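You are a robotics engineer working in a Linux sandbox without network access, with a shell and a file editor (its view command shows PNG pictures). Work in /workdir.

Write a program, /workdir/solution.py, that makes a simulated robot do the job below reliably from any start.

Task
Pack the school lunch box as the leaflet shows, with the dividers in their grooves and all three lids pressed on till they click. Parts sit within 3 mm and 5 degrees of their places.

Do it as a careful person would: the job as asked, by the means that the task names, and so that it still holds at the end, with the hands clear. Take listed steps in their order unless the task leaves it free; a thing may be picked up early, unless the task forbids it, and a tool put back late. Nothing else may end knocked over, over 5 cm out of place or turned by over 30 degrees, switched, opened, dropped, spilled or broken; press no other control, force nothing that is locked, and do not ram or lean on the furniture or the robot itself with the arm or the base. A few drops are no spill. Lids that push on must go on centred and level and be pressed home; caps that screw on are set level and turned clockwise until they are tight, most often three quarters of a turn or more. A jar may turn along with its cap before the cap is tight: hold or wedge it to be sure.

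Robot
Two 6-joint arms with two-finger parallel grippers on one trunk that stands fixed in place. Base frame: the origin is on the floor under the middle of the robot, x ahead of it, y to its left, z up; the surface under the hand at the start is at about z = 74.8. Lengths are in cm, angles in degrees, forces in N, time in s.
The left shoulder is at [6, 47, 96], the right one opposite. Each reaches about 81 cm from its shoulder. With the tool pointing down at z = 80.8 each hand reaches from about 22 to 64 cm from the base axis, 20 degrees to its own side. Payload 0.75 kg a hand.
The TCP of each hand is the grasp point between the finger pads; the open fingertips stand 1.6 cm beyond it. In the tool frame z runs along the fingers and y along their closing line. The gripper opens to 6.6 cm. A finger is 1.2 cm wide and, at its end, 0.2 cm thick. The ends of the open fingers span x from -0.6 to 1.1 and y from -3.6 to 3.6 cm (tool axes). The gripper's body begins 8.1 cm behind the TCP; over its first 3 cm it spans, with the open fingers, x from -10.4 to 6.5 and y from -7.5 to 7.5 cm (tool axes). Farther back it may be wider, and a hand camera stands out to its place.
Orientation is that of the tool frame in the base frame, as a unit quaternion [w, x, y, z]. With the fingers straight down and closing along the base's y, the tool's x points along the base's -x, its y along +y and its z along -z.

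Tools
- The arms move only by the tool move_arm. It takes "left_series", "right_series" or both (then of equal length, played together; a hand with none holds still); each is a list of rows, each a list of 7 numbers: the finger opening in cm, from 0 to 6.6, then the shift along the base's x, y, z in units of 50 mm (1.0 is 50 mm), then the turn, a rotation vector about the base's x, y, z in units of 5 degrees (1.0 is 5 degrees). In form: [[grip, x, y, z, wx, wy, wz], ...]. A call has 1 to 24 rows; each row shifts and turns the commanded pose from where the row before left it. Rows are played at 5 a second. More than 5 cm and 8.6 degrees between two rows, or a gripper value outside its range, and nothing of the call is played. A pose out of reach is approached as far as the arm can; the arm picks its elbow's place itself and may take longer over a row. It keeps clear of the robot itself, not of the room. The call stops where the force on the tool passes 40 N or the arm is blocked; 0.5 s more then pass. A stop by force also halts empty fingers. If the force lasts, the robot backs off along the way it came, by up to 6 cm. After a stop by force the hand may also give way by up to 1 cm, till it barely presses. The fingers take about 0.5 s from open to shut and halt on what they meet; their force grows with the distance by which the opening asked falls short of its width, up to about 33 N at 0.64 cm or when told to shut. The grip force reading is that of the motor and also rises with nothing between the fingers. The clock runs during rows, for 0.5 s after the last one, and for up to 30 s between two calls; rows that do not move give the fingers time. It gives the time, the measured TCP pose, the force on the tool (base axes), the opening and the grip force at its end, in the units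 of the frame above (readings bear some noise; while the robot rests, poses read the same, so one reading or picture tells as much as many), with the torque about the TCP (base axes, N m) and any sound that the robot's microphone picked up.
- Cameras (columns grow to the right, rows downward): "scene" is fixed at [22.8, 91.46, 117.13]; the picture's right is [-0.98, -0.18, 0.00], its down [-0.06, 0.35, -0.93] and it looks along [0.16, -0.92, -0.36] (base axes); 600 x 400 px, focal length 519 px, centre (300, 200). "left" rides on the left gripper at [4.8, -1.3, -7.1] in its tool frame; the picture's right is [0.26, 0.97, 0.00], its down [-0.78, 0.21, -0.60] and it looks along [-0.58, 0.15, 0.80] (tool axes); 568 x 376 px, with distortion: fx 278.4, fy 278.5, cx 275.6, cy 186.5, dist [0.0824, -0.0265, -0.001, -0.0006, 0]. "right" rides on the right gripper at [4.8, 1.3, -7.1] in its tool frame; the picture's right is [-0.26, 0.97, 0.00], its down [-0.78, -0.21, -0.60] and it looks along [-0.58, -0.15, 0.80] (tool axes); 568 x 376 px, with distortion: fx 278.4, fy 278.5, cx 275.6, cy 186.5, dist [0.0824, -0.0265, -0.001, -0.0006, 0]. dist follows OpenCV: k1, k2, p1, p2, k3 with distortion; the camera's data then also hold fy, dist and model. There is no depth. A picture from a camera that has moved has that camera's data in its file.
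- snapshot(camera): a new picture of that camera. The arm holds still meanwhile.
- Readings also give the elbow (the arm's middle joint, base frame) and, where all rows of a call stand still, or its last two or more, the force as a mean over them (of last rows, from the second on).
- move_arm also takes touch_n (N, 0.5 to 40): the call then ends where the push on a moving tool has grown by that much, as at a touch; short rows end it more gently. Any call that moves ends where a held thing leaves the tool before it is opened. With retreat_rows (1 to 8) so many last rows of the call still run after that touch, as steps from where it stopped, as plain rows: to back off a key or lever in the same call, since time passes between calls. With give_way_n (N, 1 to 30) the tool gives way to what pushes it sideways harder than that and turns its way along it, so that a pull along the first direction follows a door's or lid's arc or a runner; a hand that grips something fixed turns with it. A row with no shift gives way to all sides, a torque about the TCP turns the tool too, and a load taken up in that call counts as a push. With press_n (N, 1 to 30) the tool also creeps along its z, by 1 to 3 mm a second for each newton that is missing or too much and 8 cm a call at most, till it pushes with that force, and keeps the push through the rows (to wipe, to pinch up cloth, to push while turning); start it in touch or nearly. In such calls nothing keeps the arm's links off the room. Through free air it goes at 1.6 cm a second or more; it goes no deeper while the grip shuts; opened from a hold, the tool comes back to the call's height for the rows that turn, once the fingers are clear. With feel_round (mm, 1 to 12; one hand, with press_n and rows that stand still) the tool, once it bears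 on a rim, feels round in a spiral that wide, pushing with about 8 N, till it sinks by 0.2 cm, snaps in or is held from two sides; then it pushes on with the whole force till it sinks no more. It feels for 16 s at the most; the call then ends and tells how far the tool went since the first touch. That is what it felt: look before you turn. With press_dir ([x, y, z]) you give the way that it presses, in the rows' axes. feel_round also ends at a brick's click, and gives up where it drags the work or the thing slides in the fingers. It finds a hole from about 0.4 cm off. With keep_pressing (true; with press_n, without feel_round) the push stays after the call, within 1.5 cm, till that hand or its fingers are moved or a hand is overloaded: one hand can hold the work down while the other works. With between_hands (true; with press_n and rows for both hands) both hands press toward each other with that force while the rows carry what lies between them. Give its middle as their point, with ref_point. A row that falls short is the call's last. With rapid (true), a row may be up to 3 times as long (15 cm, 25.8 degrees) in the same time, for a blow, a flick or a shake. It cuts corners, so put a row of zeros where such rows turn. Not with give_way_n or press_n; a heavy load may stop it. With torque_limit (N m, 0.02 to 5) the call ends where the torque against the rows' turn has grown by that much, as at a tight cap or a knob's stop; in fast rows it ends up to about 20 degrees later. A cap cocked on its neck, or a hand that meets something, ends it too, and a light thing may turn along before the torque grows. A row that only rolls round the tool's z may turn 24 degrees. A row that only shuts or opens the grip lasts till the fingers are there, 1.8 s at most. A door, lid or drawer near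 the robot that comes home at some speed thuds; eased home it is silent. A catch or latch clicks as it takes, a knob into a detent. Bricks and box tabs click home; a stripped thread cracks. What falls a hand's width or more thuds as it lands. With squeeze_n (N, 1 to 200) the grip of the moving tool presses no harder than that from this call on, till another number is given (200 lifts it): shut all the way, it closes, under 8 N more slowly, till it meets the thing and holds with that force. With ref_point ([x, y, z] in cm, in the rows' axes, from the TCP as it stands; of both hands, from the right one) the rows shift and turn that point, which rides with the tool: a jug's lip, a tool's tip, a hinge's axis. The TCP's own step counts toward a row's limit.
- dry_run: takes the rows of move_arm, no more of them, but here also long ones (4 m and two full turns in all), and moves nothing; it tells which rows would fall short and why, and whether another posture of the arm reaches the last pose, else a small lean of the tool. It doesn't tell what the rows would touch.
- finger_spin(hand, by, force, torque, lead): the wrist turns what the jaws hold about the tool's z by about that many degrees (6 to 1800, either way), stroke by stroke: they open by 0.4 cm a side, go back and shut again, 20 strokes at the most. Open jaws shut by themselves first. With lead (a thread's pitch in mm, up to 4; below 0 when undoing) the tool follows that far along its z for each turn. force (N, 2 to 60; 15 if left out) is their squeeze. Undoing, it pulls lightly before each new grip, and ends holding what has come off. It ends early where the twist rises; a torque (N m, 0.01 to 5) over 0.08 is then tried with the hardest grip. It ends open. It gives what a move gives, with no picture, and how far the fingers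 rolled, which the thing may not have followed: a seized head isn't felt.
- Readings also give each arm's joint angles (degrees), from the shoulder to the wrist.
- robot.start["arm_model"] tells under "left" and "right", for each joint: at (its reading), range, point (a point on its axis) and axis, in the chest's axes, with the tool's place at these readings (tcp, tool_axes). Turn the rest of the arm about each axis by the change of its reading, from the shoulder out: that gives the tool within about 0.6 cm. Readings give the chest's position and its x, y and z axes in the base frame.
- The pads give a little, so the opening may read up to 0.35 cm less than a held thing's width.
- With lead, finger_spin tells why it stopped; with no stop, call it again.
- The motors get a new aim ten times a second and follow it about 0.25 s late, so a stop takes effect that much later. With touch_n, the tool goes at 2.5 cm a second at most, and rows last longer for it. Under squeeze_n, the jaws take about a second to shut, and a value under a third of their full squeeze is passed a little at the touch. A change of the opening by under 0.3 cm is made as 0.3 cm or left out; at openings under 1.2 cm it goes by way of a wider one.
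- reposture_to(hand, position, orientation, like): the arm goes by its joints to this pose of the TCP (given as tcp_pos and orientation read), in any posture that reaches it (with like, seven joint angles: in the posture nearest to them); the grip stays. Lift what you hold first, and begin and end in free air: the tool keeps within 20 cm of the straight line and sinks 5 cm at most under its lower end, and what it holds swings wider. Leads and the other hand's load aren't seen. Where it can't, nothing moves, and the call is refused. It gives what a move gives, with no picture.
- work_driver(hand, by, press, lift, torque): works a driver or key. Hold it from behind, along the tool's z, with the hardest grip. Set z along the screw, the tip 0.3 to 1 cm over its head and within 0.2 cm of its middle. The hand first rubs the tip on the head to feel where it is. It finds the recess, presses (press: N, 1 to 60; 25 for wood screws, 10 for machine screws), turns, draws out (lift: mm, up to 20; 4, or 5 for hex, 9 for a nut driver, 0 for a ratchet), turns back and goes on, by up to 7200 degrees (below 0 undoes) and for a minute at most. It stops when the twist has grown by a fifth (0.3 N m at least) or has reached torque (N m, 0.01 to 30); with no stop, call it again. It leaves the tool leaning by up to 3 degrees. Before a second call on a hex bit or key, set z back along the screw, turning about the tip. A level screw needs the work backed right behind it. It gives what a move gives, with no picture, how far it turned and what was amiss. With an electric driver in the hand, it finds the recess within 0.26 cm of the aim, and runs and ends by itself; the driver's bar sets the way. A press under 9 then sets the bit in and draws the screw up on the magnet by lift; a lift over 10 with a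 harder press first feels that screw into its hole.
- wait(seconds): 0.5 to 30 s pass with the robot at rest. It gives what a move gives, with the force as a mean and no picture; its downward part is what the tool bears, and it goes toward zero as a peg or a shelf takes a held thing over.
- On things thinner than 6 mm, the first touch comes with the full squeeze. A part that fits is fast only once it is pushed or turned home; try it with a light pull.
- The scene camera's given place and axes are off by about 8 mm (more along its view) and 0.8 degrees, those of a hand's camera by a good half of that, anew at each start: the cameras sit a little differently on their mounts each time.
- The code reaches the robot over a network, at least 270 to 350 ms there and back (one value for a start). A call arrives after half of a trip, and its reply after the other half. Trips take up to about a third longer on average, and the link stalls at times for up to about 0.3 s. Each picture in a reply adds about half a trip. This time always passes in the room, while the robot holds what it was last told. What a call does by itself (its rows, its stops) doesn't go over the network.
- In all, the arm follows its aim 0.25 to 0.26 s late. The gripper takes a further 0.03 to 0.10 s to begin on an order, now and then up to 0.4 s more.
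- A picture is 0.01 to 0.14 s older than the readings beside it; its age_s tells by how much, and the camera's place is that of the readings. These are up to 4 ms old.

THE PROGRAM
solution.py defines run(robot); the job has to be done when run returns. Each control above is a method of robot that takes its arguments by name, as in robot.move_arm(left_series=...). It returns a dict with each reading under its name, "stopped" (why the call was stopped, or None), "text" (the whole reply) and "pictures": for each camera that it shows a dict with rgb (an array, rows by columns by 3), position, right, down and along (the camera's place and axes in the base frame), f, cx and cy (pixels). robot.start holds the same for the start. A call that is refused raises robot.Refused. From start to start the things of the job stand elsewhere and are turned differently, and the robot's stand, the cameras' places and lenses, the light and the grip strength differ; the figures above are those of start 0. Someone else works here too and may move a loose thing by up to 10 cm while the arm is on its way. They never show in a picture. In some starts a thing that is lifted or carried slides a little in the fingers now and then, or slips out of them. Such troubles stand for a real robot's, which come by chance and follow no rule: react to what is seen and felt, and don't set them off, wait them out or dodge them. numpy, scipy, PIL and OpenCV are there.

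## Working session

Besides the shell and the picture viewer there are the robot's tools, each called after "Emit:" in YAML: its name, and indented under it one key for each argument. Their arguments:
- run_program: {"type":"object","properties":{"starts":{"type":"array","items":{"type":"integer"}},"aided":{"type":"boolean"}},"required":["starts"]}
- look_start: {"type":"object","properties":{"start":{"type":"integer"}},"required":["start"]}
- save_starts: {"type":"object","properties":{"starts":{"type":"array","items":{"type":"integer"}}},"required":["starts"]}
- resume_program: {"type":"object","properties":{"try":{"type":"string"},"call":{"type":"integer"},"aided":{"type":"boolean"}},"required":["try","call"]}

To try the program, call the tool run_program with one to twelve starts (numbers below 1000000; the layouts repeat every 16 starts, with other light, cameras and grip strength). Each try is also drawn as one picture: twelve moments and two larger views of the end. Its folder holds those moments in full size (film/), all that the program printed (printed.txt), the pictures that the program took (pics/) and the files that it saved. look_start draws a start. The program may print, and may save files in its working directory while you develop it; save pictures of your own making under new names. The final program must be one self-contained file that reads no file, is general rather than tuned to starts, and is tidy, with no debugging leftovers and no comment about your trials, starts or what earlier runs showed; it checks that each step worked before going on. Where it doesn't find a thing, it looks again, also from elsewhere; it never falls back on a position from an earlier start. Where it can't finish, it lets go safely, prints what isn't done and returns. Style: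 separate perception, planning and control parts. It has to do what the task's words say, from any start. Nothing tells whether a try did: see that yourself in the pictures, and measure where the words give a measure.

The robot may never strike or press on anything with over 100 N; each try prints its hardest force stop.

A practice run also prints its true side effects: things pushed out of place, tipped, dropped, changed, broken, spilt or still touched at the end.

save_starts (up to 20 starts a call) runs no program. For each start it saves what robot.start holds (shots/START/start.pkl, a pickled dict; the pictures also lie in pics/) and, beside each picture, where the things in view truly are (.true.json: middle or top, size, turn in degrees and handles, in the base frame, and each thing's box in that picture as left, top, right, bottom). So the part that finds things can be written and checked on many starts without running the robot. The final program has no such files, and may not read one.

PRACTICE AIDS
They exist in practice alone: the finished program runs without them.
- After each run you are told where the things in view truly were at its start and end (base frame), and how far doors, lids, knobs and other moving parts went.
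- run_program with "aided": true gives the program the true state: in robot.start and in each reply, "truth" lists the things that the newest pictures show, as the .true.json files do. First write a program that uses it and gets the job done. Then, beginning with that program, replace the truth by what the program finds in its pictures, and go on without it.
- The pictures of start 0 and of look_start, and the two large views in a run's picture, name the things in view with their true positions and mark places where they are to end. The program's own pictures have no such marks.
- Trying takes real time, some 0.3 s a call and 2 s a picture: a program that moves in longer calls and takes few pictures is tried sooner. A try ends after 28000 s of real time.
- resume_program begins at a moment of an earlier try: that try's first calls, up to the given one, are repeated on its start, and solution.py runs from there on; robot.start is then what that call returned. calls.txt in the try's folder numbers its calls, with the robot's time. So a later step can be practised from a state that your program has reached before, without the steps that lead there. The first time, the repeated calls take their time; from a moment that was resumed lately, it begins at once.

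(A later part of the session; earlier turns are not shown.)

```bash
cd /workdir && cat src/f_scene.py
```

```text
# =============================================================================
# Perception: finding things and keeping track of them
# =============================================================================
class Thing(Frame):
    """One of the things; sightings counts the pictures that showed it where it is believed to be."""

    def __init__(self, belief, kind):
        super().__init__(belief, None, np.eye(4), np.zeros(6))
        self.kind, self.sightings = kind, 0

    @property
    def place(self):
        return self.pose[:3, 3]

    @property
    def middle(self):
        return apply(self.pose, Z * self.kind.height / 2)


class View:
    """A picture, and the frame of the camera that took it."""

    def __init__(self, scene, picture, camera):
        self.scene, self.picture, self.camera = scene, picture, camera

    def screens(self, without=None):
        """The grippers and things that may hide something."""
        bodies = [(hand.tool.pose, fingers(hand.opening) + (PALM if hand.camera is not self.camera else []))
                  for hand in self.scene.hands.values()]
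        bodies += [(thing.pose, thing.kind.body) for thing in self.scene.known() if thing is not without]
        return [(inverse(at) @ self.camera.pose, solids) for at, solids in bodies]

    def outlines(self, kind, screens):
        """The function that gives a kind's visible outlines for a pose in the camera's frame."""
        def parts(seen):
            found = [(colour, *in_view(self.picture, *silhouette(self.picture, solids, seen), solids, seen, screens))
                     for colour, solids in kind.looks]
            return [part for part in found if len(part[1])]
        return parts

    def fit(self, kind, guess, spread, screens):
        """Fit a kind near a pose in the room, and note how much of its outline was in view."""
        fit = Fit(self.picture, self.outlines(kind, screens), inverse(self.camera.pose) @ guess, spread)
        whole = sum(len(silhouette(self.picture, solids, fit.pose)[0]) for _, solids in kind.looks[-1:])
        fit.visible = fit.expected / max(whole / len(kind.looks[-1][1]) ** 0.8, 1)
        return fit

    def support(self, kind, yaw, places, bare):
        """How well the picture bears out a kind's outline, at each of some places close together."""
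        picture, to_camera = self.picture, inverse(self.camera.pose)
        seen = to_camera @ flat_pose(*places.mean(0), yaw)
        shifts = (places - places.mean(0)) @ to_camera[:3, :3].T
        score = np.zeros(len(places))
        for colour, solids in kind.looks:
            spacing = solids[0].radius * picture.focal[0] / max(seen[2, 3], 5) / 8
            points, tangents = silhouette(picture, solids, seen, spacing)
            points, _, normals = in_view(picture, points, tangents, solids, seen, [], margin=-150)
            if len(points) < 8:
                continue
            pixels = picture.pixels(apply(seen, points) + shifts[:, None])
            clear = picture.inside(pixels) * sample(bare, pixels)
            for reach in (2.5, max(grid_step(kind) * picture.focal[0] / seen[2, 3], 4)):
                inner, outer = pixels - reach * normals, pixels + reach * normals
                step = np.linalg.norm(sample(picture.tones, inner) - sample(picture.tones, outer), axis=-1)
                like = sample(picture.mask(colour), inner) * (1 - 0.65 * sample(picture.mask(colour), outer))
                score += (clear * like * step / (step + 1.5)).mean(1) / 2 / len(kind.looks)
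        return score

    def guesses(self, kind, around, radius, yaws):
        """The few flat poses within a radius at which a kind most likely stands."""
        picture, scene, step = self.picture, self.scene, grid_step(kind)
        offsets = np.array(list(itertools.product(np.arange(-radius, radius, step), repeat=2)))
        spots = around[:2] + offsets[np.linalg.norm(offsets, axis=1) < radius]
        places = np.c_[spots, scene.ground(kind, spots)]
        colour, solids = kind.looks[0]
        ahead = apply(inverse(self.camera.pose), places + Z * solids[0].middle[2])
        pixels = picture.pixels(ahead)
        likely = picture.inside(pixels) & (ahead[:, 2] > 3) & (places[:, 0] < scene.far_edge)
        likely &= sample(cv2.blur(picture.mask(colour), (15, 15)), pixels[None])[0] > 0.1
        places = places[likely]
        grid = np.stack(np.meshgrid(*[np.arange(0, size, 4) for size in picture.size]), -1)
        bare = ~hidden(picture.rays(grid), np.inf, self.screens()[:2])
        bare = cv2.resize(bare.astype(np.float32), tuple(picture.size.tolist()))
        cells = np.unique(places[:, :2] // (10 * step), axis=0, return_inverse=True)[1].ravel()
        scored = [np.zeros((0, 5))]
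        for cell, yaw in itertools.product(np.unique(cells), yaws):
            group = places[cells == cell]
            scored.append(np.c_[group, np.full(len(group), yaw), self.support(kind, yaw, group, bare)])
        scored, best = np.vstack(scored), []
        while len(scored) and len(best) < 5 and scored[:, 4].max() > 0.12:
            best.append(scored[np.argmax(scored[:, 4])])
            apart = np.linalg.norm(scored[:, :2] - best[-1][:2], axis=1) > 3.5 * step
            scored = scored[apart | (np.abs(wrap(scored[:, 3] - best[-1][3], 180)) > 50)]
        return [flat_pose(*row[:4]) for row in best]


def grid_step(kind):
    return max(0.6, kind.radius / 12)


class TableMap:
    """The table from above as the pictures show it: wood counts for one, grey for minus one."""
    CELL = 0.5

    def __init__(self):
        self.xs, self.ys = np.arange(10, 85, self.CELL), np.arange(-70, 80, self.CELL)
        self.points = np.stack(np.meshgrid(self.xs, self.ys, [TABLE + 0.8], indexing="ij"), -1)[:, :, 0]
        self.votes, self.weights = np.zeros((2, len(self.xs), len(self.ys)))

    def add(self, view):
        picture, ahead = view.picture, apply(inverse(view.camera.pose), self.points)
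        pixels = picture.pixels(ahead)
        clear = picture.inside(pixels) & (ahead[..., 2] > 5)
        clear &= ~hidden(ahead / np.maximum(ahead[..., 2:], 1), ahead[..., 2], view.screens())
        weights = clear * ((view.camera.pose[2, 3] - TABLE) / np.linalg.norm(ahead, axis=-1)) ** 6
        self.votes += weights * sample(picture.mask(WOOD) - picture.mask(GREY), pixels)
        self.weights += weights

    @property
    def wood(self):
        return (self.votes / (self.weights + 0.02)).astype(np.float32)

    def mat(self, side_of, sign):
        """The pose of the grey oblong on one side of a place, and how well wood surrounds it, up to 2."""
        offsets = np.arange(-40, 41) * self.CELL
        grid = np.stack(np.meshgrid(offsets, offsets, indexing="ij"), -1)
        allowed = (np.abs(self.xs - side_of[0])[:, None] < 20) & (np.abs(sign * (self.ys - side_of[1]) - 35) < 15)
        found = []
        for yaw in np.arange(-8, 8.1, 1.0):
            beyond = (np.abs(grid @ about_z(yaw)[:2, :2]) - MAT_HALF).max(-1)
            outer, inner = np.interp(beyond, [0, 0.4, 3], [0, 1, 0]), np.interp(beyond, [-3, -0.4, 0], [0.05, 1, 0])
            pattern = (outer / outer.sum() - inner / inner.sum()).astype(np.float32)
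            scores = cv2.filter2D(self.wood, -1, pattern, borderType=cv2.BORDER_CONSTANT) * allowed
            row, column = np.unravel_index(np.argmax(scores), scores.shape)
            found.append((flat_pose(self.xs[row], self.ys[column], TABLE, yaw), scores[row, column]))
        return max(found, key=lambda entry: entry[1])

    def near_edge(self, mats):
        """The x at which the wood begins in front of the mats."""
        corners = np.vstack([apply(mat.pose, MAT.foot) for mat in mats])
        span = (self.ys > corners[:, 1].min()) & (self.ys < corners[:, 1].max())
        profile = self.votes[:, span].sum(1) / (self.weights[:, span].sum(1) + 1e-3)
        rises = np.correlate(profile, np.repeat([-1, 1], 5), "same") * (self.xs < corners[:, 0].min())
        return self.xs[np.argmax(rises)] if rises.max() > 2.5 else corners[:, 0].min()


class Scene:
    """Everything that is known about the hands and the things."""
    FLAT = np.array([0.6, 0.6, 0.04, 0.2, 0.2, 5.0])
    LEANING = np.array([0.6, 0.6, 0.3, 4.0, 4.0, 6.0])
    IN_GRIP = np.array([0.3, 0.08, 0.3, 1.0, 5.0, 1.0])

    def __init__(self, kinds):
        self.belief = Belief()
        self.hands = {side: Hand(self.belief, side) for side in SIDES}
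        self.box = Thing(self.belief, BOX)
        self.mats = [Thing(self.belief, MAT) for _ in range(2)]
        self.parts = [Thing(self.belief, kind) for kind in kinds]
        self.things = [self.box] + self.parts
        self.near_edge, self.far_edge = 0.0, 85.0

    def known(self):
        """The loose things whose places are known."""
        return [thing for thing in self.things if thing.sightings]

    def packed(self):
        return [thing for thing in self.known() if thing.parent and not self.holder(thing)]

    def holder(self, thing):
        return next((hand for hand in self.hands.values() if hand.held is thing), None)

    def settle_mats(self, table_map):
        """Take the two mats and the room to work in from a map; False if it doesn't show them well."""
        found = [table_map.mat(self.box.place, sign) for sign in (1, -1)]
        if min(score for _, score in found) < 0.8:
            return False
        for mat, (at, _) in zip(self.mats, found):
            mat.local, mat.sightings = at, 1
        self.near_edge = table_map.near_edge(self.mats)
        self.far_edge = max(apply(mat.pose, MAT.foot)[:, 0].max() for mat in self.mats) + 3
        return True

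    def ground(self, kind, spots):
        """The height at which a thing would stand at each spot."""
        heights = np.full(len(spots), TABLE)
        bases = [(mat, MAT_HALF, MAT_HEIGHT) for mat in self.mats] + [(self.box, (7.5, 10.5), BOX_FLOOR)]
        bases += [(part, (7.5, 3.0), BOX_FLOOR + part.kind.height) for part in self.packed() if part.kind is FREEZER_BLOCK]
        for base, half, height in bases:
            if base.sightings and base.kind is not kind:
                inside = np.abs(apply(inverse(base.pose), np.c_[spots, heights])[:, :2]) < half
                heights[inside.all(1)] = TABLE + height
        return heights

    def rests(self, kind, near):
        """The ways a thing may rest near a pose, flat or leaning on a mat's edge: (pose, sigmas)."""
        spot, yaw = near[:2, 3], yaw_of(near)
        heights = set(self.ground(kind, spot + 0.7 * np.array([[0, 0], [1, 0], [-1, 0], [0, 1], [0, -1]])))
        ways = [(flat_pose(*spot, height, yaw), self.FLAT) for height in heights]
        for mat in [mat for mat in self.mats if mat.sightings]:
            local = apply(inverse(mat.pose), near[:3, 3])[:2]
            beyond = np.abs(local) - MAT_HALF
            outward = mat.pose[:3, np.argmax(beyond)] * np.sign(local[np.argmax(beyond)])
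            extent = (kind.foot @ about_z(yaw).T @ outward).max()
            if -0.8 < beyond.max() < extent + 0.8:
                angle = np.arctan2(MAT_HEIGHT, max(beyond.max(), 0.3) + extent)
                rotation = turn(np.cross(Z, outward) * angle / DEG) @ about_z(yaw)
                ways.append((pose((*spot, TABLE + extent * np.sin(angle)), rotation), self.LEANING))
        return ways

    def absorb(self, view, frame, fit, floor, slack=None):
        """Take in a fit. Where it is too surprising, the frame has moved within its slack."""
        rows, values = fit.measurement(inverse(view.camera.pose) @ frame.pose)
        noise = np.eye(len(values)) + rows @ np.diag(np.square(floor)) @ rows.T
        rows = rows @ self.belief.relative(frame, view.camera)
        if slack is not None and self.belief.surprise(rows, values, noise) > 20:
            self.belief.doubt(frame, slack)
        self.belief.update(rows, values, noise)

    @staticmethod
    def floor(kind):
        """How far a fit may be off, whatever the number of its points."""
        return [0.03, 0.03, 0.05] + [1.2 / kind.radius] * 3 if kind.period else [0.04, 0.04, 0.08, 1.0, 1.0, 1.0]

    def track(self, view, thing):
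        """Whether the picture shows a thing about where it is believed to be; None if it can't tell."""
        screens, kind = view.screens(thing), thing.kind
        slack = self.IN_GRIP if self.holder(thing) else self.FLAT
        spread = self.belief.spread(thing, view.camera) + np.diag([0.06, 0.06, 0.06, 0.3, 0.3, 0.3]) ** 2
        fit = view.fit(kind, thing.pose, spread, screens)
        if fit.expected < 20 or fit.visible < 0.2:
            return None
        if fit.share < 0.8:
            wider = view.fit(kind, thing.pose, spread + np.diag(slack) ** 2, screens)
            fit = wider if wider.matched > 1.2 * fit.matched + 4 else fit
        if fit.share < 0.55:
            return False if fit.visible > 0.45 and fit.share < 0.45 else None
        self.absorb(view, thing, fit, self.floor(kind), slack)
        thing.sightings += 1
        return True

    def blur(self, view, at):
        """How unsure the camera's own pose makes a pose in the room."""
        rows = view.camera.sensitivity(at)
        return rows @ self.belief.covariance @ rows.T + np.diag([0.1, 0.1, 0.1, 0.3, 0.3, 0.3]) ** 2

    def weigh(self, view, kind, near, screens, visible):
        """Convincing fits of the ways to rest near a pose: (merit, kind, fit, resting pose, its sigmas)."""
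        found = []
        for rest, sigmas in self.rests(kind, near):
            for turned in [rest] + [rest @ flat_pose(0, 0, 0, 180)] * (kind.period == 360):
                blur = self.blur(view, turned)
                fit = view.fit(kind, turned, blur + np.diag(sigmas) ** 2, screens)
                step = step_of(inverse(turned) @ view.camera.pose @ fit.pose)
                strain = step @ np.linalg.solve(blur + np.diag(sigmas * [3, 3, 1, 1, 1, 3]) ** 2, step)
                merit = fit.share - 0.01 * strain - 0.02 * (sigmas is self.LEANING)
                if fit.visible > visible and fit.expected > 20 and merit > 0.68:
                    found.append((merit + 0.1 * min(fit.visible, 1), kind, fit, turned, sigmas))
        return found

    def candidates(self, view, kind, around, radius):
        yaws = np.arange(0, 180, 60 / kind.radius) if kind.period else [0]
        if kind is BOX:
            yaws = np.arange(-40, 41, 8)
        screens, found = view.screens(), []
        wide = np.diag(self.FLAT * [1, 1, 4, 10, 10, 1] * grid_step(kind) / 0.6) ** 2
        for guess in view.guesses(kind, around, radius, yaws):
            rough = view.fit(kind, guess, self.blur(view, guess) + wide, screens)
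            if rough.share > 0.35:
                found += self.weigh(view, kind, view.camera.pose @ rough.pose, screens, 0.5)
        return found

    def adopt(self, view, thing, candidate):
        _, kind, fit, rest, sigmas = candidate
        self.belief.reset(thing, None, rest, sigmas * [3, 3, 1, 1, 1, 3 * bool(kind.period)])
        self.absorb(view, thing, fit, self.floor(kind))

    def search(self, view, things, around, radius):
        """Look for things that have no known place; the best fits that don't overlap win."""
        found = [candidate for kind in dict.fromkeys(thing.kind for thing in things)
                 for candidate in self.candidates(view, kind, around, radius)]
        for candidate in sorted(found, key=lambda entry: -entry[0]):
            thing = next((thing for thing in things if thing.kind is candidate[1] and not thing.sightings), None)
            if thing and not self.taken(thing.kind, candidate[3]):
                self.adopt(view, thing, candidate)
                thing.sightings = 1

    def reconsider(self, view, thing):
        """From close by, decide anew which way round a thing is and whether it leans; True if it was seen."""
        found = []
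        if thing.kind.period == 360 or len(self.rests(thing.kind, thing.pose)) > 1:
            found = self.weigh(view, thing.kind, thing.pose, view.screens(thing), 0.3)
        if found:
            self.adopt(view, thing, max(found, key=lambda entry: entry[0]))
        return bool(found)

    def follow(self, view, thing):
        """Track a thing, and look round it if it has been moved; None if the picture can't tell."""
        seen = self.track(view, thing)
        if seen is False and not self.holder(thing) and not thing.parent:
            sightings, thing.sightings = thing.sightings, 0
            self.search(view, [thing], thing.place, 13)
            seen = bool(thing.sightings)
            thing.sightings = thing.sightings or sightings
        return seen

    def taken(self, kind, at):
        """Whether a known thing already fills the room that a thing at this pose would need."""
        for other in [other for other in self.known() if not (kind is BOX and other.parent)]:
            points = apply(inverse(other.pose) @ at, kind.wire * 0.8 + Z * 0.1 * kind.height)
            middles = np.linalg.norm(apply(at, Z * kind.height / 2) - other.middle)
            if middles < 1.5 or any((solid.distance(points) < 0).any() for solid in other.kind.body):
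                return True
        return False

    def locate_fingers(self, hand, pictures):
        """Fit the open fingers: they alone stay dark in pictures from different places."""
        picture = Picture({**pictures[0].data, "rgb": np.sort([picture.rgb for picture in pictures], 0)[-2]})
        points, tangents = finger_edges(hand.opening)
        spread = self.belief.spread(hand.tool, hand.camera) + np.diag([0.15, 0.15, 0.15, 0.1, 0.1, 0.1]) ** 2
        fit = Fit(picture, lambda seen: [(BLACK, *in_view(picture, points, tangents, [], seen, []))],
                  inverse(hand.camera.local), spread)
        if fit.share > 0.6:
            self.absorb(View(self, picture, hand.camera), hand.tool, fit, [0.01, 0.01, 0.02, 0.03, 0.03, 0.03])
        return fit.share > 0.6
```

```bash
cd /workdir && cat src/g_planning.py
```

```text
# =============================================================================
# Planning: grips, free room and viewpoints
# =============================================================================
REACH = 58.5  # from shoulder to wrist
EXTRA_MOVE = 5.0  # what one more move costs, as against reaching far or leaning the hand
NO_WAY_ON = 35.0  # what it costs if a thing that is set down can't go on to its goal from there
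RISE = 7.0  # the arm has to reach this high over any grip, too


class Grip:
    """How a kind is taken: its width, the grip's height on it, and how far the fingertips reach past that.

    Only to be shifted, the thing may be gripped higher by what is to spare."""

    def __init__(self, width, height, depth, opening=OPEN, spots=((0, 0, 0),), squeeze=200, spare=0.0):
        self.width, self.height, self.depth, self.opening = width, height, depth, opening
        self.spots, self.squeeze, self.spare = spots, squeeze, spare
        self.release = width + (0.45 if width > 2 else 1.3)


GRIPS = {
    BOX: Grip(0.7, 4.0, 0.6, 3.0, [(7.8, y, 90) for y in (0, 1.8, -1.8, 5.4, -5.4, 8.8, -8.8)]
              + [(x, 10.8, 0) for x in (2, -2, 5.5, -5.5)]),
    LONG_DIVIDER: Grip(0.3, 3.1, 0.6, 2.4, [(x, 0, yaw) for x in (2.2, -2.2, 3.7, -3.7) for yaw in (0, 180)]),
    SHORT_DIVIDER: Grip(0.3, 3.1, 0.6, 2.4),
    FREEZER_BLOCK: Grip(5.4, 1.1, 0.45, 6.4, [(x, 0, 0) for x in (0, -1.5, -3)]),
    SANDWICH: Grip(5.2, 2.0, 0.7, squeeze=4, spare=1.1),
    MUFFIN: Grip(5.4, 3.0, 0.6, squeeze=4, spare=1.0),
    SATSUMA: Grip(5.4, 1.95, 0.45, squeeze=6, spare=1.3),
    BOX_LID: Grip(1.5, 4.0, 0.5, 4.0),
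    **dict.fromkeys((PURPLE_POT, YELLOW_POT), Grip(5.5, 4.2, 0.5, spare=0.5)),
    **dict.fromkeys((CLOSED_PURPLE_POT, CLOSED_YELLOW_POT), Grip(5.7, 5.1, 0.55, spare=0.4)),
    **dict.fromkeys((PURPLE_LID, YELLOW_LID), Grip(5.7, 0.85, 0.45))}


class Goal:
    """Where a thing is to go: a pose on another thing, or in the room."""

    def __init__(self, base, local):
        self.base, self.local = base, local

    @property
    def pose(self):
        return self.base.pose @ self.local if self.base else self.local

    def turned(self, symmetry):
        return Goal(self.base, self.local @ symmetry)

    def nearest(self, thing):
        """The same goal, turned by that symmetry of a thing which lies nearest to its pose."""
        yaw, period = yaw_of(inverse(self.pose) @ thing.pose), thing.kind.period
        return self.turned(flat_pose(0, 0, 0, yaw - wrap(yaw, period) if period else yaw))

    def miss(self, thing):
        """How far a thing's middle is off sideways and in height, and by what angle it is turned and tilted."""
        local = inverse(self.nearest(thing).pose) @ thing.pose
        shift = local[:3, 3] + (local[:3, 2] - Z) * thing.kind.height / 2
        return np.linalg.norm(shift[:2]), abs(shift[2]), abs(yaw_of(local)), tilt_of(local)


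class Grasp:
    """A way to move a thing: the tool's pose on it, after turning the thing's frame by one of its symmetries."""

    def __init__(self, cost, side, hold, opening, first_turn, last_turn):
        self.cost, self.side, self.hold, self.opening = cost, side, hold, opening
        self.first_turn, self.last_turn = first_turn, last_turn

    def tool_on(self, thing):
        return thing.pose @ self.first_turn @ self.hold


def lean_cost(lean):
    return (lean / (25 if lean > 0 else 18)) ** 2


def reach_cost(reach):
    return np.where(reach < REACH, (np.maximum(reach - 50, 0) / 4) ** 2, np.inf)


def posture_cost(side, tool, rise=RISE):
    joints = joints_for(side, tool)
    if not within_range(joints, 12):
        return np.inf
    reach = max(stretch(side, tool), stretch(side, shifted(tool, Z * rise)))
    return float(reach_cost(reach)) + 0.5 * (joints[5] / 120) ** 2


@functools.lru_cache(maxsize=None)
def holds(kind):
    """The tool's poses on a kind, their costs, and the turns that leave the kind as it was."""
    grip, poses, costs = GRIPS[kind], [], []
    for (x, y, yaw), lean in itertools.product(grip.spots, range(-25, 46, 5)):
        rotation = leaning(yaw, lean)
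        poses.append(pose((x, y, grip.height) - rotation @ (FINGERTIP - Z * grip.depth), rotation))
        costs.append(lean_cost(lean) + (0.3 if kind is FREEZER_BLOCK else 0.05) * (y if yaw == 90 else x) ** 2)
    turns = [flat_pose(0, 0, 0, yaw) for yaw in range(0, 360, kind.period or 15)]
    return np.array(poses), np.array(costs), np.array(turns)


def reach_costs(kind, side, poses):
    """A quick estimate that leaves out obstacles: the cost of each hold on a thing at each pose."""
    tools, _, turns = holds(kind)
    wrists = np.einsum("tij,hj->thi", turns, [np.r_[wrist_of(tool), 1] for tool in tools])
    arms = np.einsum("pij,thj->pthi", np.reshape(poses, (-1, 4, 4))[:, :3], wrists) - SHOULDERS[side]
    return reach_cost(np.linalg.norm(arms + Z * RISE, axis=-1).min(1) + 0.3)


def direct_costs(kind, start, goals):
    """A quick estimate of what it costs one hand to bring a thing from a pose to each of some others."""
    return np.min([holds(kind)[1] + reach_costs(kind, side, start) + reach_costs(kind, side, goals)
                   for side in SIDES], axis=(0, 2))


def handling_costs(kind, poses):
    """A quick estimate of what it costs the better hand to grip a thing at each of some poses."""
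    return np.min([holds(kind)[1] + reach_costs(kind, side, poses) for side in SIDES], axis=(0, 2))


def transfer_costs(kind, start, goals, handover=4.0):
    """Like direct_costs, but a thing that stands by itself may be set down on the way for the other hand."""
    relayed = EXTRA_MOVE + handover + min(handling_costs(kind, start)[0], 10) + handling_costs(kind, goals)
    return np.minimum(direct_costs(kind, start, goals), np.inf if kind in DIVIDERS else relayed)


def gripper(opening):
    return fingers(opening) + PALM


class Obstacles:
    """The table, the things on it, and whatever stands behind them."""

    def __init__(self, scene, without=()):
        things = [thing for thing in scene.known() + scene.mats
                  if thing.sightings and thing not in without and not scene.holder(thing)]
        self.points = np.vstack([apply(thing.pose, thing.kind.wire) for thing in things] + [np.zeros((0, 3))])
        self.solids = [(inverse(thing.pose), solid) for thing in things for solid in thing.kind.body]
        self.far_edge = scene.far_edge

    def clearance(self, tool, opening, enough=1.0):
        """The least room round the gripper, up to what is enough."""
        solids = gripper(opening)
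        corners = apply(tool, np.vstack([solid.corners for solid in solids]))
        heights = corners[:, 2] - TABLE
        room = min(enough, heights.min(), (self.far_edge + 2 + heights / 2 - corners[:, 0]).min())
        points = apply(inverse(tool), self.points)
        points = points[(np.abs(points[:, :2]) < (13, 9)).all(1) & (points[:, 2] < 3)]
        pairs = [(solid, points) for solid in solids]
        pairs += [(solid, apply(to_thing, corners[heights < 10])) for to_thing, solid in self.solids]
        for solid, points in pairs:
            near = points[((points - solid.middle) ** 2).sum(1) < (solid.radius + enough) ** 2]
            if len(near):
                room = min(room, solid.distance(near).min())
        return room

    def drop(self, tool, opening):
        """How far above a pose the fingers have to stay to be clear."""
        height = 0.0
        while height < 6:
            room = self.clearance(shifted(tool, Z * height), opening, 0.2)
            if room > 0.04:
                return height
            height += max(0.1, -room)
        return np.inf


def cheapest(costs, extra, limit):
    """The least sum of a listed cost and a further one that is slow to reckon, and its index."""
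    best = (limit, None)
    for index in np.argsort(costs):
        if costs[index] >= best[0]:
            break
        best = min(best, (costs[index] + extra(index), index), key=lambda entry: entry[0])
    return best if best[1] is not None else (np.inf, None)


def room_cost(room):
    return ((0.8 - min(room, 0.8)) / 0.3) ** 2 if room > 0.05 else np.inf


def fall_cost(height):
    return 3 * height if height < 3.3 else np.inf


def plan_grasp(scene, thing, start, goal, sides=SIDES, without=()):
    """The cheapest grasp that takes a thing from one pose to another, or None."""
    grip, (tools, costs, turns) = GRIPS[thing.kind], holds(thing.kind)
    obstacles = Obstacles(scene, [thing, *without])
    best = Grasp(np.inf, None, None, None, None, None)
    for side in sides:
        bounds = costs + reach_costs(thing.kind, side, [start, goal]).sum(0)
        for index in np.argsort(bounds):
            if bounds[index] >= best.cost:
                break
            firsts, lasts = start @ turns @ tools[index], goal @ turns @ tools[index]
            first, first_turn = cheapest([posture_cost(side, tool) for tool in firsts], lambda k: room_cost(
                obstacles.clearance(firsts[k], grip.opening) + 0.4 * (grip.height < 1.5)), best.cost - costs[index])
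            if first_turn is None:
                continue
            last, last_turn = cheapest([posture_cost(side, tool) for tool in lasts], lambda k: fall_cost(
                obstacles.drop(lasts[k], grip.release)), best.cost - costs[index] - first)
            if costs[index] + first + last < best.cost:
                best = Grasp(costs[index] + first + last, side, tools[index], grip.opening,
                             turns[first_turn], turns[last_turn])
    return best if best.side else None


def plan_shift(scene, thing, goal):
    """The cheapest grasp, as high on a thing as the walls round it demand, that shifts it a little; or None."""
    grip, (tools, costs, turns) = GRIPS[thing.kind], holds(thing.kind)
    obstacles, opening = Obstacles(scene, [thing]), min(grip.width + 0.9, OPEN)
    grasps = [Grasp(cost + posture_cost(side, thing.pose @ turned @ tool), side, tool, opening, turned, turned)
              for side in SIDES for tool, cost in zip(tools, costs) for turned in turns]

    def height(grasp):
        return max(obstacles.drop(grasp.tool_on(thing), opening),
                   obstacles.drop(goal @ grasp.last_turn @ grasp.hold, grip.release))

    _, index = cheapest([grasp.cost for grasp in grasps], lambda k: np.interp(
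        height(grasps[k]), [0, grip.spare + 0.01], [0, 3], right=np.inf), np.inf)
    if index is None:
        return None
    grasps[index].hold = shifted(grasps[index].hold, Z * height(grasps[index]))
    return grasps[index]


def plan_drag(scene, goal):
    """The cheapest pinch on a wall by which to drag the box along its cleared lane to a goal, or None."""
    tools, costs, turns = holds(BOX)
    box, opening = scene.box, GRIPS[BOX].opening
    cleared = [box] + in_the_way(scene, lane(box, goal))
    before, after = Obstacles(scene, cleared), Obstacles(scene, cleared + scene.packed())
    grasps = [Grasp(cost + posture_cost(side, box.pose @ turned @ tool) + posture_cost(side, goal @ turned @ tool),
                    side, tool, opening, turned, turned)
              for side in SIDES for tool, cost in zip(tools, costs) for turned in turns]
    _, index = cheapest([grasp.cost for grasp in grasps], lambda k: room_cost(min(
        before.clearance(grasps[k].tool_on(box), opening),
        after.clearance(goal @ grasps[k].first_turn @ grasps[k].hold, opening))), np.inf)
    return None if index is None else grasps[index]


def plan_touch(scene, point, without):
    """The side and pose in which shut fingers best press down on a point, or None."""
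    obstacles, options = Obstacles(scene, without), []
    for side, yaw, lean in itertools.product(SIDES, range(0, 360, 15), range(0, 46, 5)):
        rotation = leaning(yaw, lean)
        options.append((side, pose(point - rotation @ (FINGERTIP + 0.5 * X * min(lean / 5, 1)), rotation), lean))
    _, index = cheapest([posture_cost(side, tool) + lean_cost(lean) for side, tool, lean in options],
                        lambda k: room_cost(obstacles.clearance(options[k][1], 0) + 0.5), np.inf)
    return None if index is None else options[index][:2]


class FloorPlan:
    """A map of how far each spot is from the edges of the table and of the mats, and from other things."""
    CELL, CORNER, SHAPE = 0.25, np.array([0.0, -90.0]), (400, 720)

    def __init__(self, scene, footprints=(), with_edges=True):
        free = np.zeros(self.SHAPE, np.uint8)
        mats = [apply(mat.pose, MAT.foot) for mat in scene.mats]
        sideways = np.vstack(mats)[:, 1]
        low, high = self.cells([(scene.near_edge, sideways.min()), (scene.far_edge, sideways.max())])
        free[low[0]:high[0], low[1]:high[1]] = 1
        cv2.polylines(free, [self.hull(points) for points in mats], True, 0)
        free |= not with_edges
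        for points in footprints:
            cv2.fillConvexPoly(free, self.hull(points), 0)
        self.room = cv2.distanceTransform(free, cv2.DIST_L2, 5) * self.CELL

    def cells(self, points):
        cells = np.round((np.asarray(points)[..., :2] - self.CORNER) / self.CELL).astype(np.int32)
        return np.clip(cells, 0, np.array(self.SHAPE, np.int32) - 1)

    def hull(self, points):
        return cv2.convexHull(np.ascontiguousarray(self.cells(points)[:, ::-1]))

    def margins(self, kind, poses):
        """The least room round a kind at each of some poses."""
        rim = kind.wire[np.unique(np.round(kind.wire[:, :2] / 0.7), axis=0, return_index=True)[1]]
        cells = self.cells(np.einsum("pij,nj->pni", poses[:, :2, :3], rim) + poses[:, None, :2, 3])
        return self.room[cells[..., 0], cells[..., 1]].min(1)


def footprint(kind, *poses, margin=0.0):
    """Points whose hull covers a thing on its way over some poses."""
    points = np.vstack([apply(at, kind.wire) for at in poses])
    points = cv2.convexHull(points[:, :2].astype(np.float32))[:, 0]
    return (points[:, None] + ring(margin, 0, 8)[:, :2]).reshape(-1, 2)


def overlap(first, second):
    hulls = [cv2.convexHull(points.astype(np.float32)) for points in (first, second)]
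    return cv2.intersectConvexConvex(*hulls)[0] > 0


def in_the_way(scene, area):
    """The things outside the box that stand in an area."""
    return [thing for thing in scene.parts if thing.sightings and not thing.parent
            and thing.kind not in DIVIDERS + (BOX_LID,) and overlap(footprint(thing.kind, thing.pose), area)]


def lane(box, goal):
    """The area that the box needs on its way to a goal, with room for a finger."""
    return footprint(BOX, box.pose, goal, margin=1.2)


def table_spots(scene):
    return np.array(list(itertools.product(np.arange(scene.near_edge + 3, scene.far_edge - 3), np.arange(-60, 60))))


def handover_costs(scene, stations):
    """For each pose of the box, what it costs both hands to reach the best spot that it leaves free."""
    floor, spots = FloorPlan(scene), table_spots(scene)
    spots = spots[floor.room[tuple(floor.cells(spots).T)] > 3.5]
    places = np.c_[spots, scene.ground(SANDWICH, spots)]
    poses, costs = np.array([pose(place) for place in places]), holds(SATSUMA)[1]
    costs = sum((np.where(costs > 1.5, np.inf, costs) + reach_costs(SATSUMA, side, poses)).min(1) for side in SIDES)
    free = [(np.abs(apply(inverse(station), places)[:, :2]) > (12.8, 15.8)).any(1) for station in stations]
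    return np.minimum(np.where(free, costs, np.inf).min(1), NO_WAY_ON)


def plan_station(scene, tasks, shunned):
    """Where the box best stands for the tasks to come: (kind, its poses now, its place in the box)."""
    box, yaw = scene.box, np.mean([yaw_of(mat.pose) for mat in scene.mats])
    places = itertools.product(np.arange(scene.near_edge + 9, scene.near_edge + 22), box.place[1] + np.arange(-16, 17))
    poses = np.array([flat_pose(x, y, TABLE, yaw) for x, y in places])
    poses = np.r_[[box.pose], poses[FloorPlan(scene).margins(BOX, poses) > 0.7]]
    costs, handover = np.r_[0, np.full(len(poses) - 1, EXTRA_MOVE)], handover_costs(scene, poses)
    for kind, starts, local in tasks:
        costs += np.minimum(np.min([transfer_costs(kind, start, poses @ local, handover) for start in starts], 0), 100)
    for at in shunned:
        costs += 100 * (np.linalg.norm(poses[:, :3, 3] - at[:3, 3], axis=1) < 3)

    def effort(index):
        if index and plan_drag(scene, poses[index]) is None:
            return np.inf
        return EXTRA_MOVE * len(in_the_way(scene, lane(box, poses[index]))) if index else 0

    return poses[cheapest(costs, effort, np.inf)[1]]


def plan_rest(scene, thing, goal, keep_free, without=(), gone=()):
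    """The best free spot on a thing's way to a goal: the cost of both legs, the spot and the first grasp.

    Some things may be left out of account altogether, and others as gone by the second leg."""
    kind, spots = thing.kind, table_spots(scene)
    turns = [flat_pose(0, 0, 0, yaw) for yaw in (range(-90, 90, 15) if kind.period else [0])]
    others = [footprint(other.kind, other.pose) for other in scene.known() if other not in [thing, *without]]
    floor = FloorPlan(scene, keep_free + others)
    spots = spots[floor.room[tuple(floor.cells(spots).T)] > GRIPS[kind].width / 2]
    poses = np.array([shifted(turned, place) for place in np.c_[spots, scene.ground(kind, spots)] for turned in turns])
    poses = poses[floor.margins(kind, poses) > 0.8] if len(poses) else poses
    best = (np.inf, None, None)
    if not len(poses):
        return best
    crowding = np.maximum(3.5 - FloorPlan(scene, others, False).margins(kind, poses), 0) ** 2 / 2
    costs = direct_costs(kind, thing.pose, poses) + np.minimum(direct_costs(kind, goal, poses), NO_WAY_ON) + crowding
    costs += 0.03 * np.linalg.norm(poses[:, :3, 3] - thing.place, axis=1)
    for _ in range(20):
        index = np.argmin(costs)
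        if costs[index] >= best[0]:
            break
        first = plan_grasp(scene, thing, thing.pose, poses[index], without=without)
        if first:
            second = plan_grasp(scene, thing, poses[index], goal, without=[*without, *gone])
            cost = first.cost + min(second.cost if second else np.inf, NO_WAY_ON) + crowding[index]
            best = min(best, (cost, poses[index], first), key=lambda plan: plan[0])
        alike = np.abs(wrap(np.arctan2(poses[:, 1, 0], poses[:, 0, 0]) / DEG - yaw_of(poses[index]), 180)) < 40
        costs[alike & (np.linalg.norm(poses[:, :3, 3] - poses[index, :3, 3], axis=1) < 2.5)] = np.inf
    return best


def plan_draw(thing):
    """The point on a flat thing's top by which to draw it toward the nearer arm, and the shift."""
    toward = min(((shoulder - thing.place) * [1, 1, 0] for shoulder in SHOULDERS.values()), key=np.linalg.norm)
    toward /= np.linalg.norm(toward)
    along = np.sign(thing.pose[:3, 0] @ toward) * 0.65 * thing.kind.wire[:, 0].max()
    return np.array([along, 0, thing.kind.height]), 8 * toward


def skeleton(side, tool):
    """Points along an arm from its elbow to its fingers."""
    _, points, _ = chain(side, joints_for(side, tool))
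    return np.vstack([np.linspace(points[2], points[3], 8), np.linspace(points[3], tool[:3, 3] - 8 * tool[:3, 2], 4)])


def arms_apart(side, tool, other_side, other):
    """Whether two arms keep well clear of each other."""
    bones = np.linalg.norm(skeleton(side, tool)[:, None] - skeleton(other_side, other), axis=-1).min()
    if bones < 13 or bones > 32:
        return bones > 32
    solids = gripper(OPEN)
    corners = np.vstack([solid.corners for solid in solids])
    return all(solid.distance(apply(inverse(a) @ b, corners)).min() > 4
               for a, b in ((tool, other), (other, tool)) for solid in solids)


def viewpoint(hand, target, distance, swing, lean, row=130):
    """The tool's pose from which its camera shows a target in a row of the picture, between the fingers."""
    toward = target - SHOULDERS[hand.side]
    rotation = leaning(np.arctan2(toward[1], toward[0]) / DEG + swing * (1 if hand.side == "left" else -1), lean)
    ray = np.array([0, (row - 186) / 278, 1])
    return pose(target - rotation @ apply(hand.camera.local, ray / np.linalg.norm(ray) * distance), rotation)


def plan_post(scene, hand, worker, targets):
    """The pose from which an idle hand best watches the other one work at some points, or None."""
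    target, best = targets.mean(0), (np.inf, None)
    busy = [shifted(worker.tool.pose, Z * rise) for rise in (-5, 0, RISE)]
    obstacles = Obstacles(scene)
    for distance, swing, lean in itertools.product(range(24, 41, 4), range(-75, 76, 25), (0, 12, 24, 36)):
        tool = viewpoint(hand, target, distance, swing, lean)
        cost = distance / 6 + posture_cost(hand.side, tool, 0) / 2 + ((lean - 24) / 20) ** 2
        if cost >= best[0] or tool[2, 3] < TABLE + 12 or obstacles.clearance(tool, OPEN, 2) < 2:
            continue
        camera = tool @ hand.camera.local
        ahead = apply(inverse(camera), targets)
        cost += 6 * hidden(ahead / ahead[:, 2:], ahead[:, 2] - 0.3,
                           [(inverse(busy[1]) @ camera, gripper(worker.opening))]).mean()
        if cost < best[0] and all(arms_apart(hand.side, tool, worker.side, other) for other in busy):
            best = (cost, tool)
    return best[1]
```

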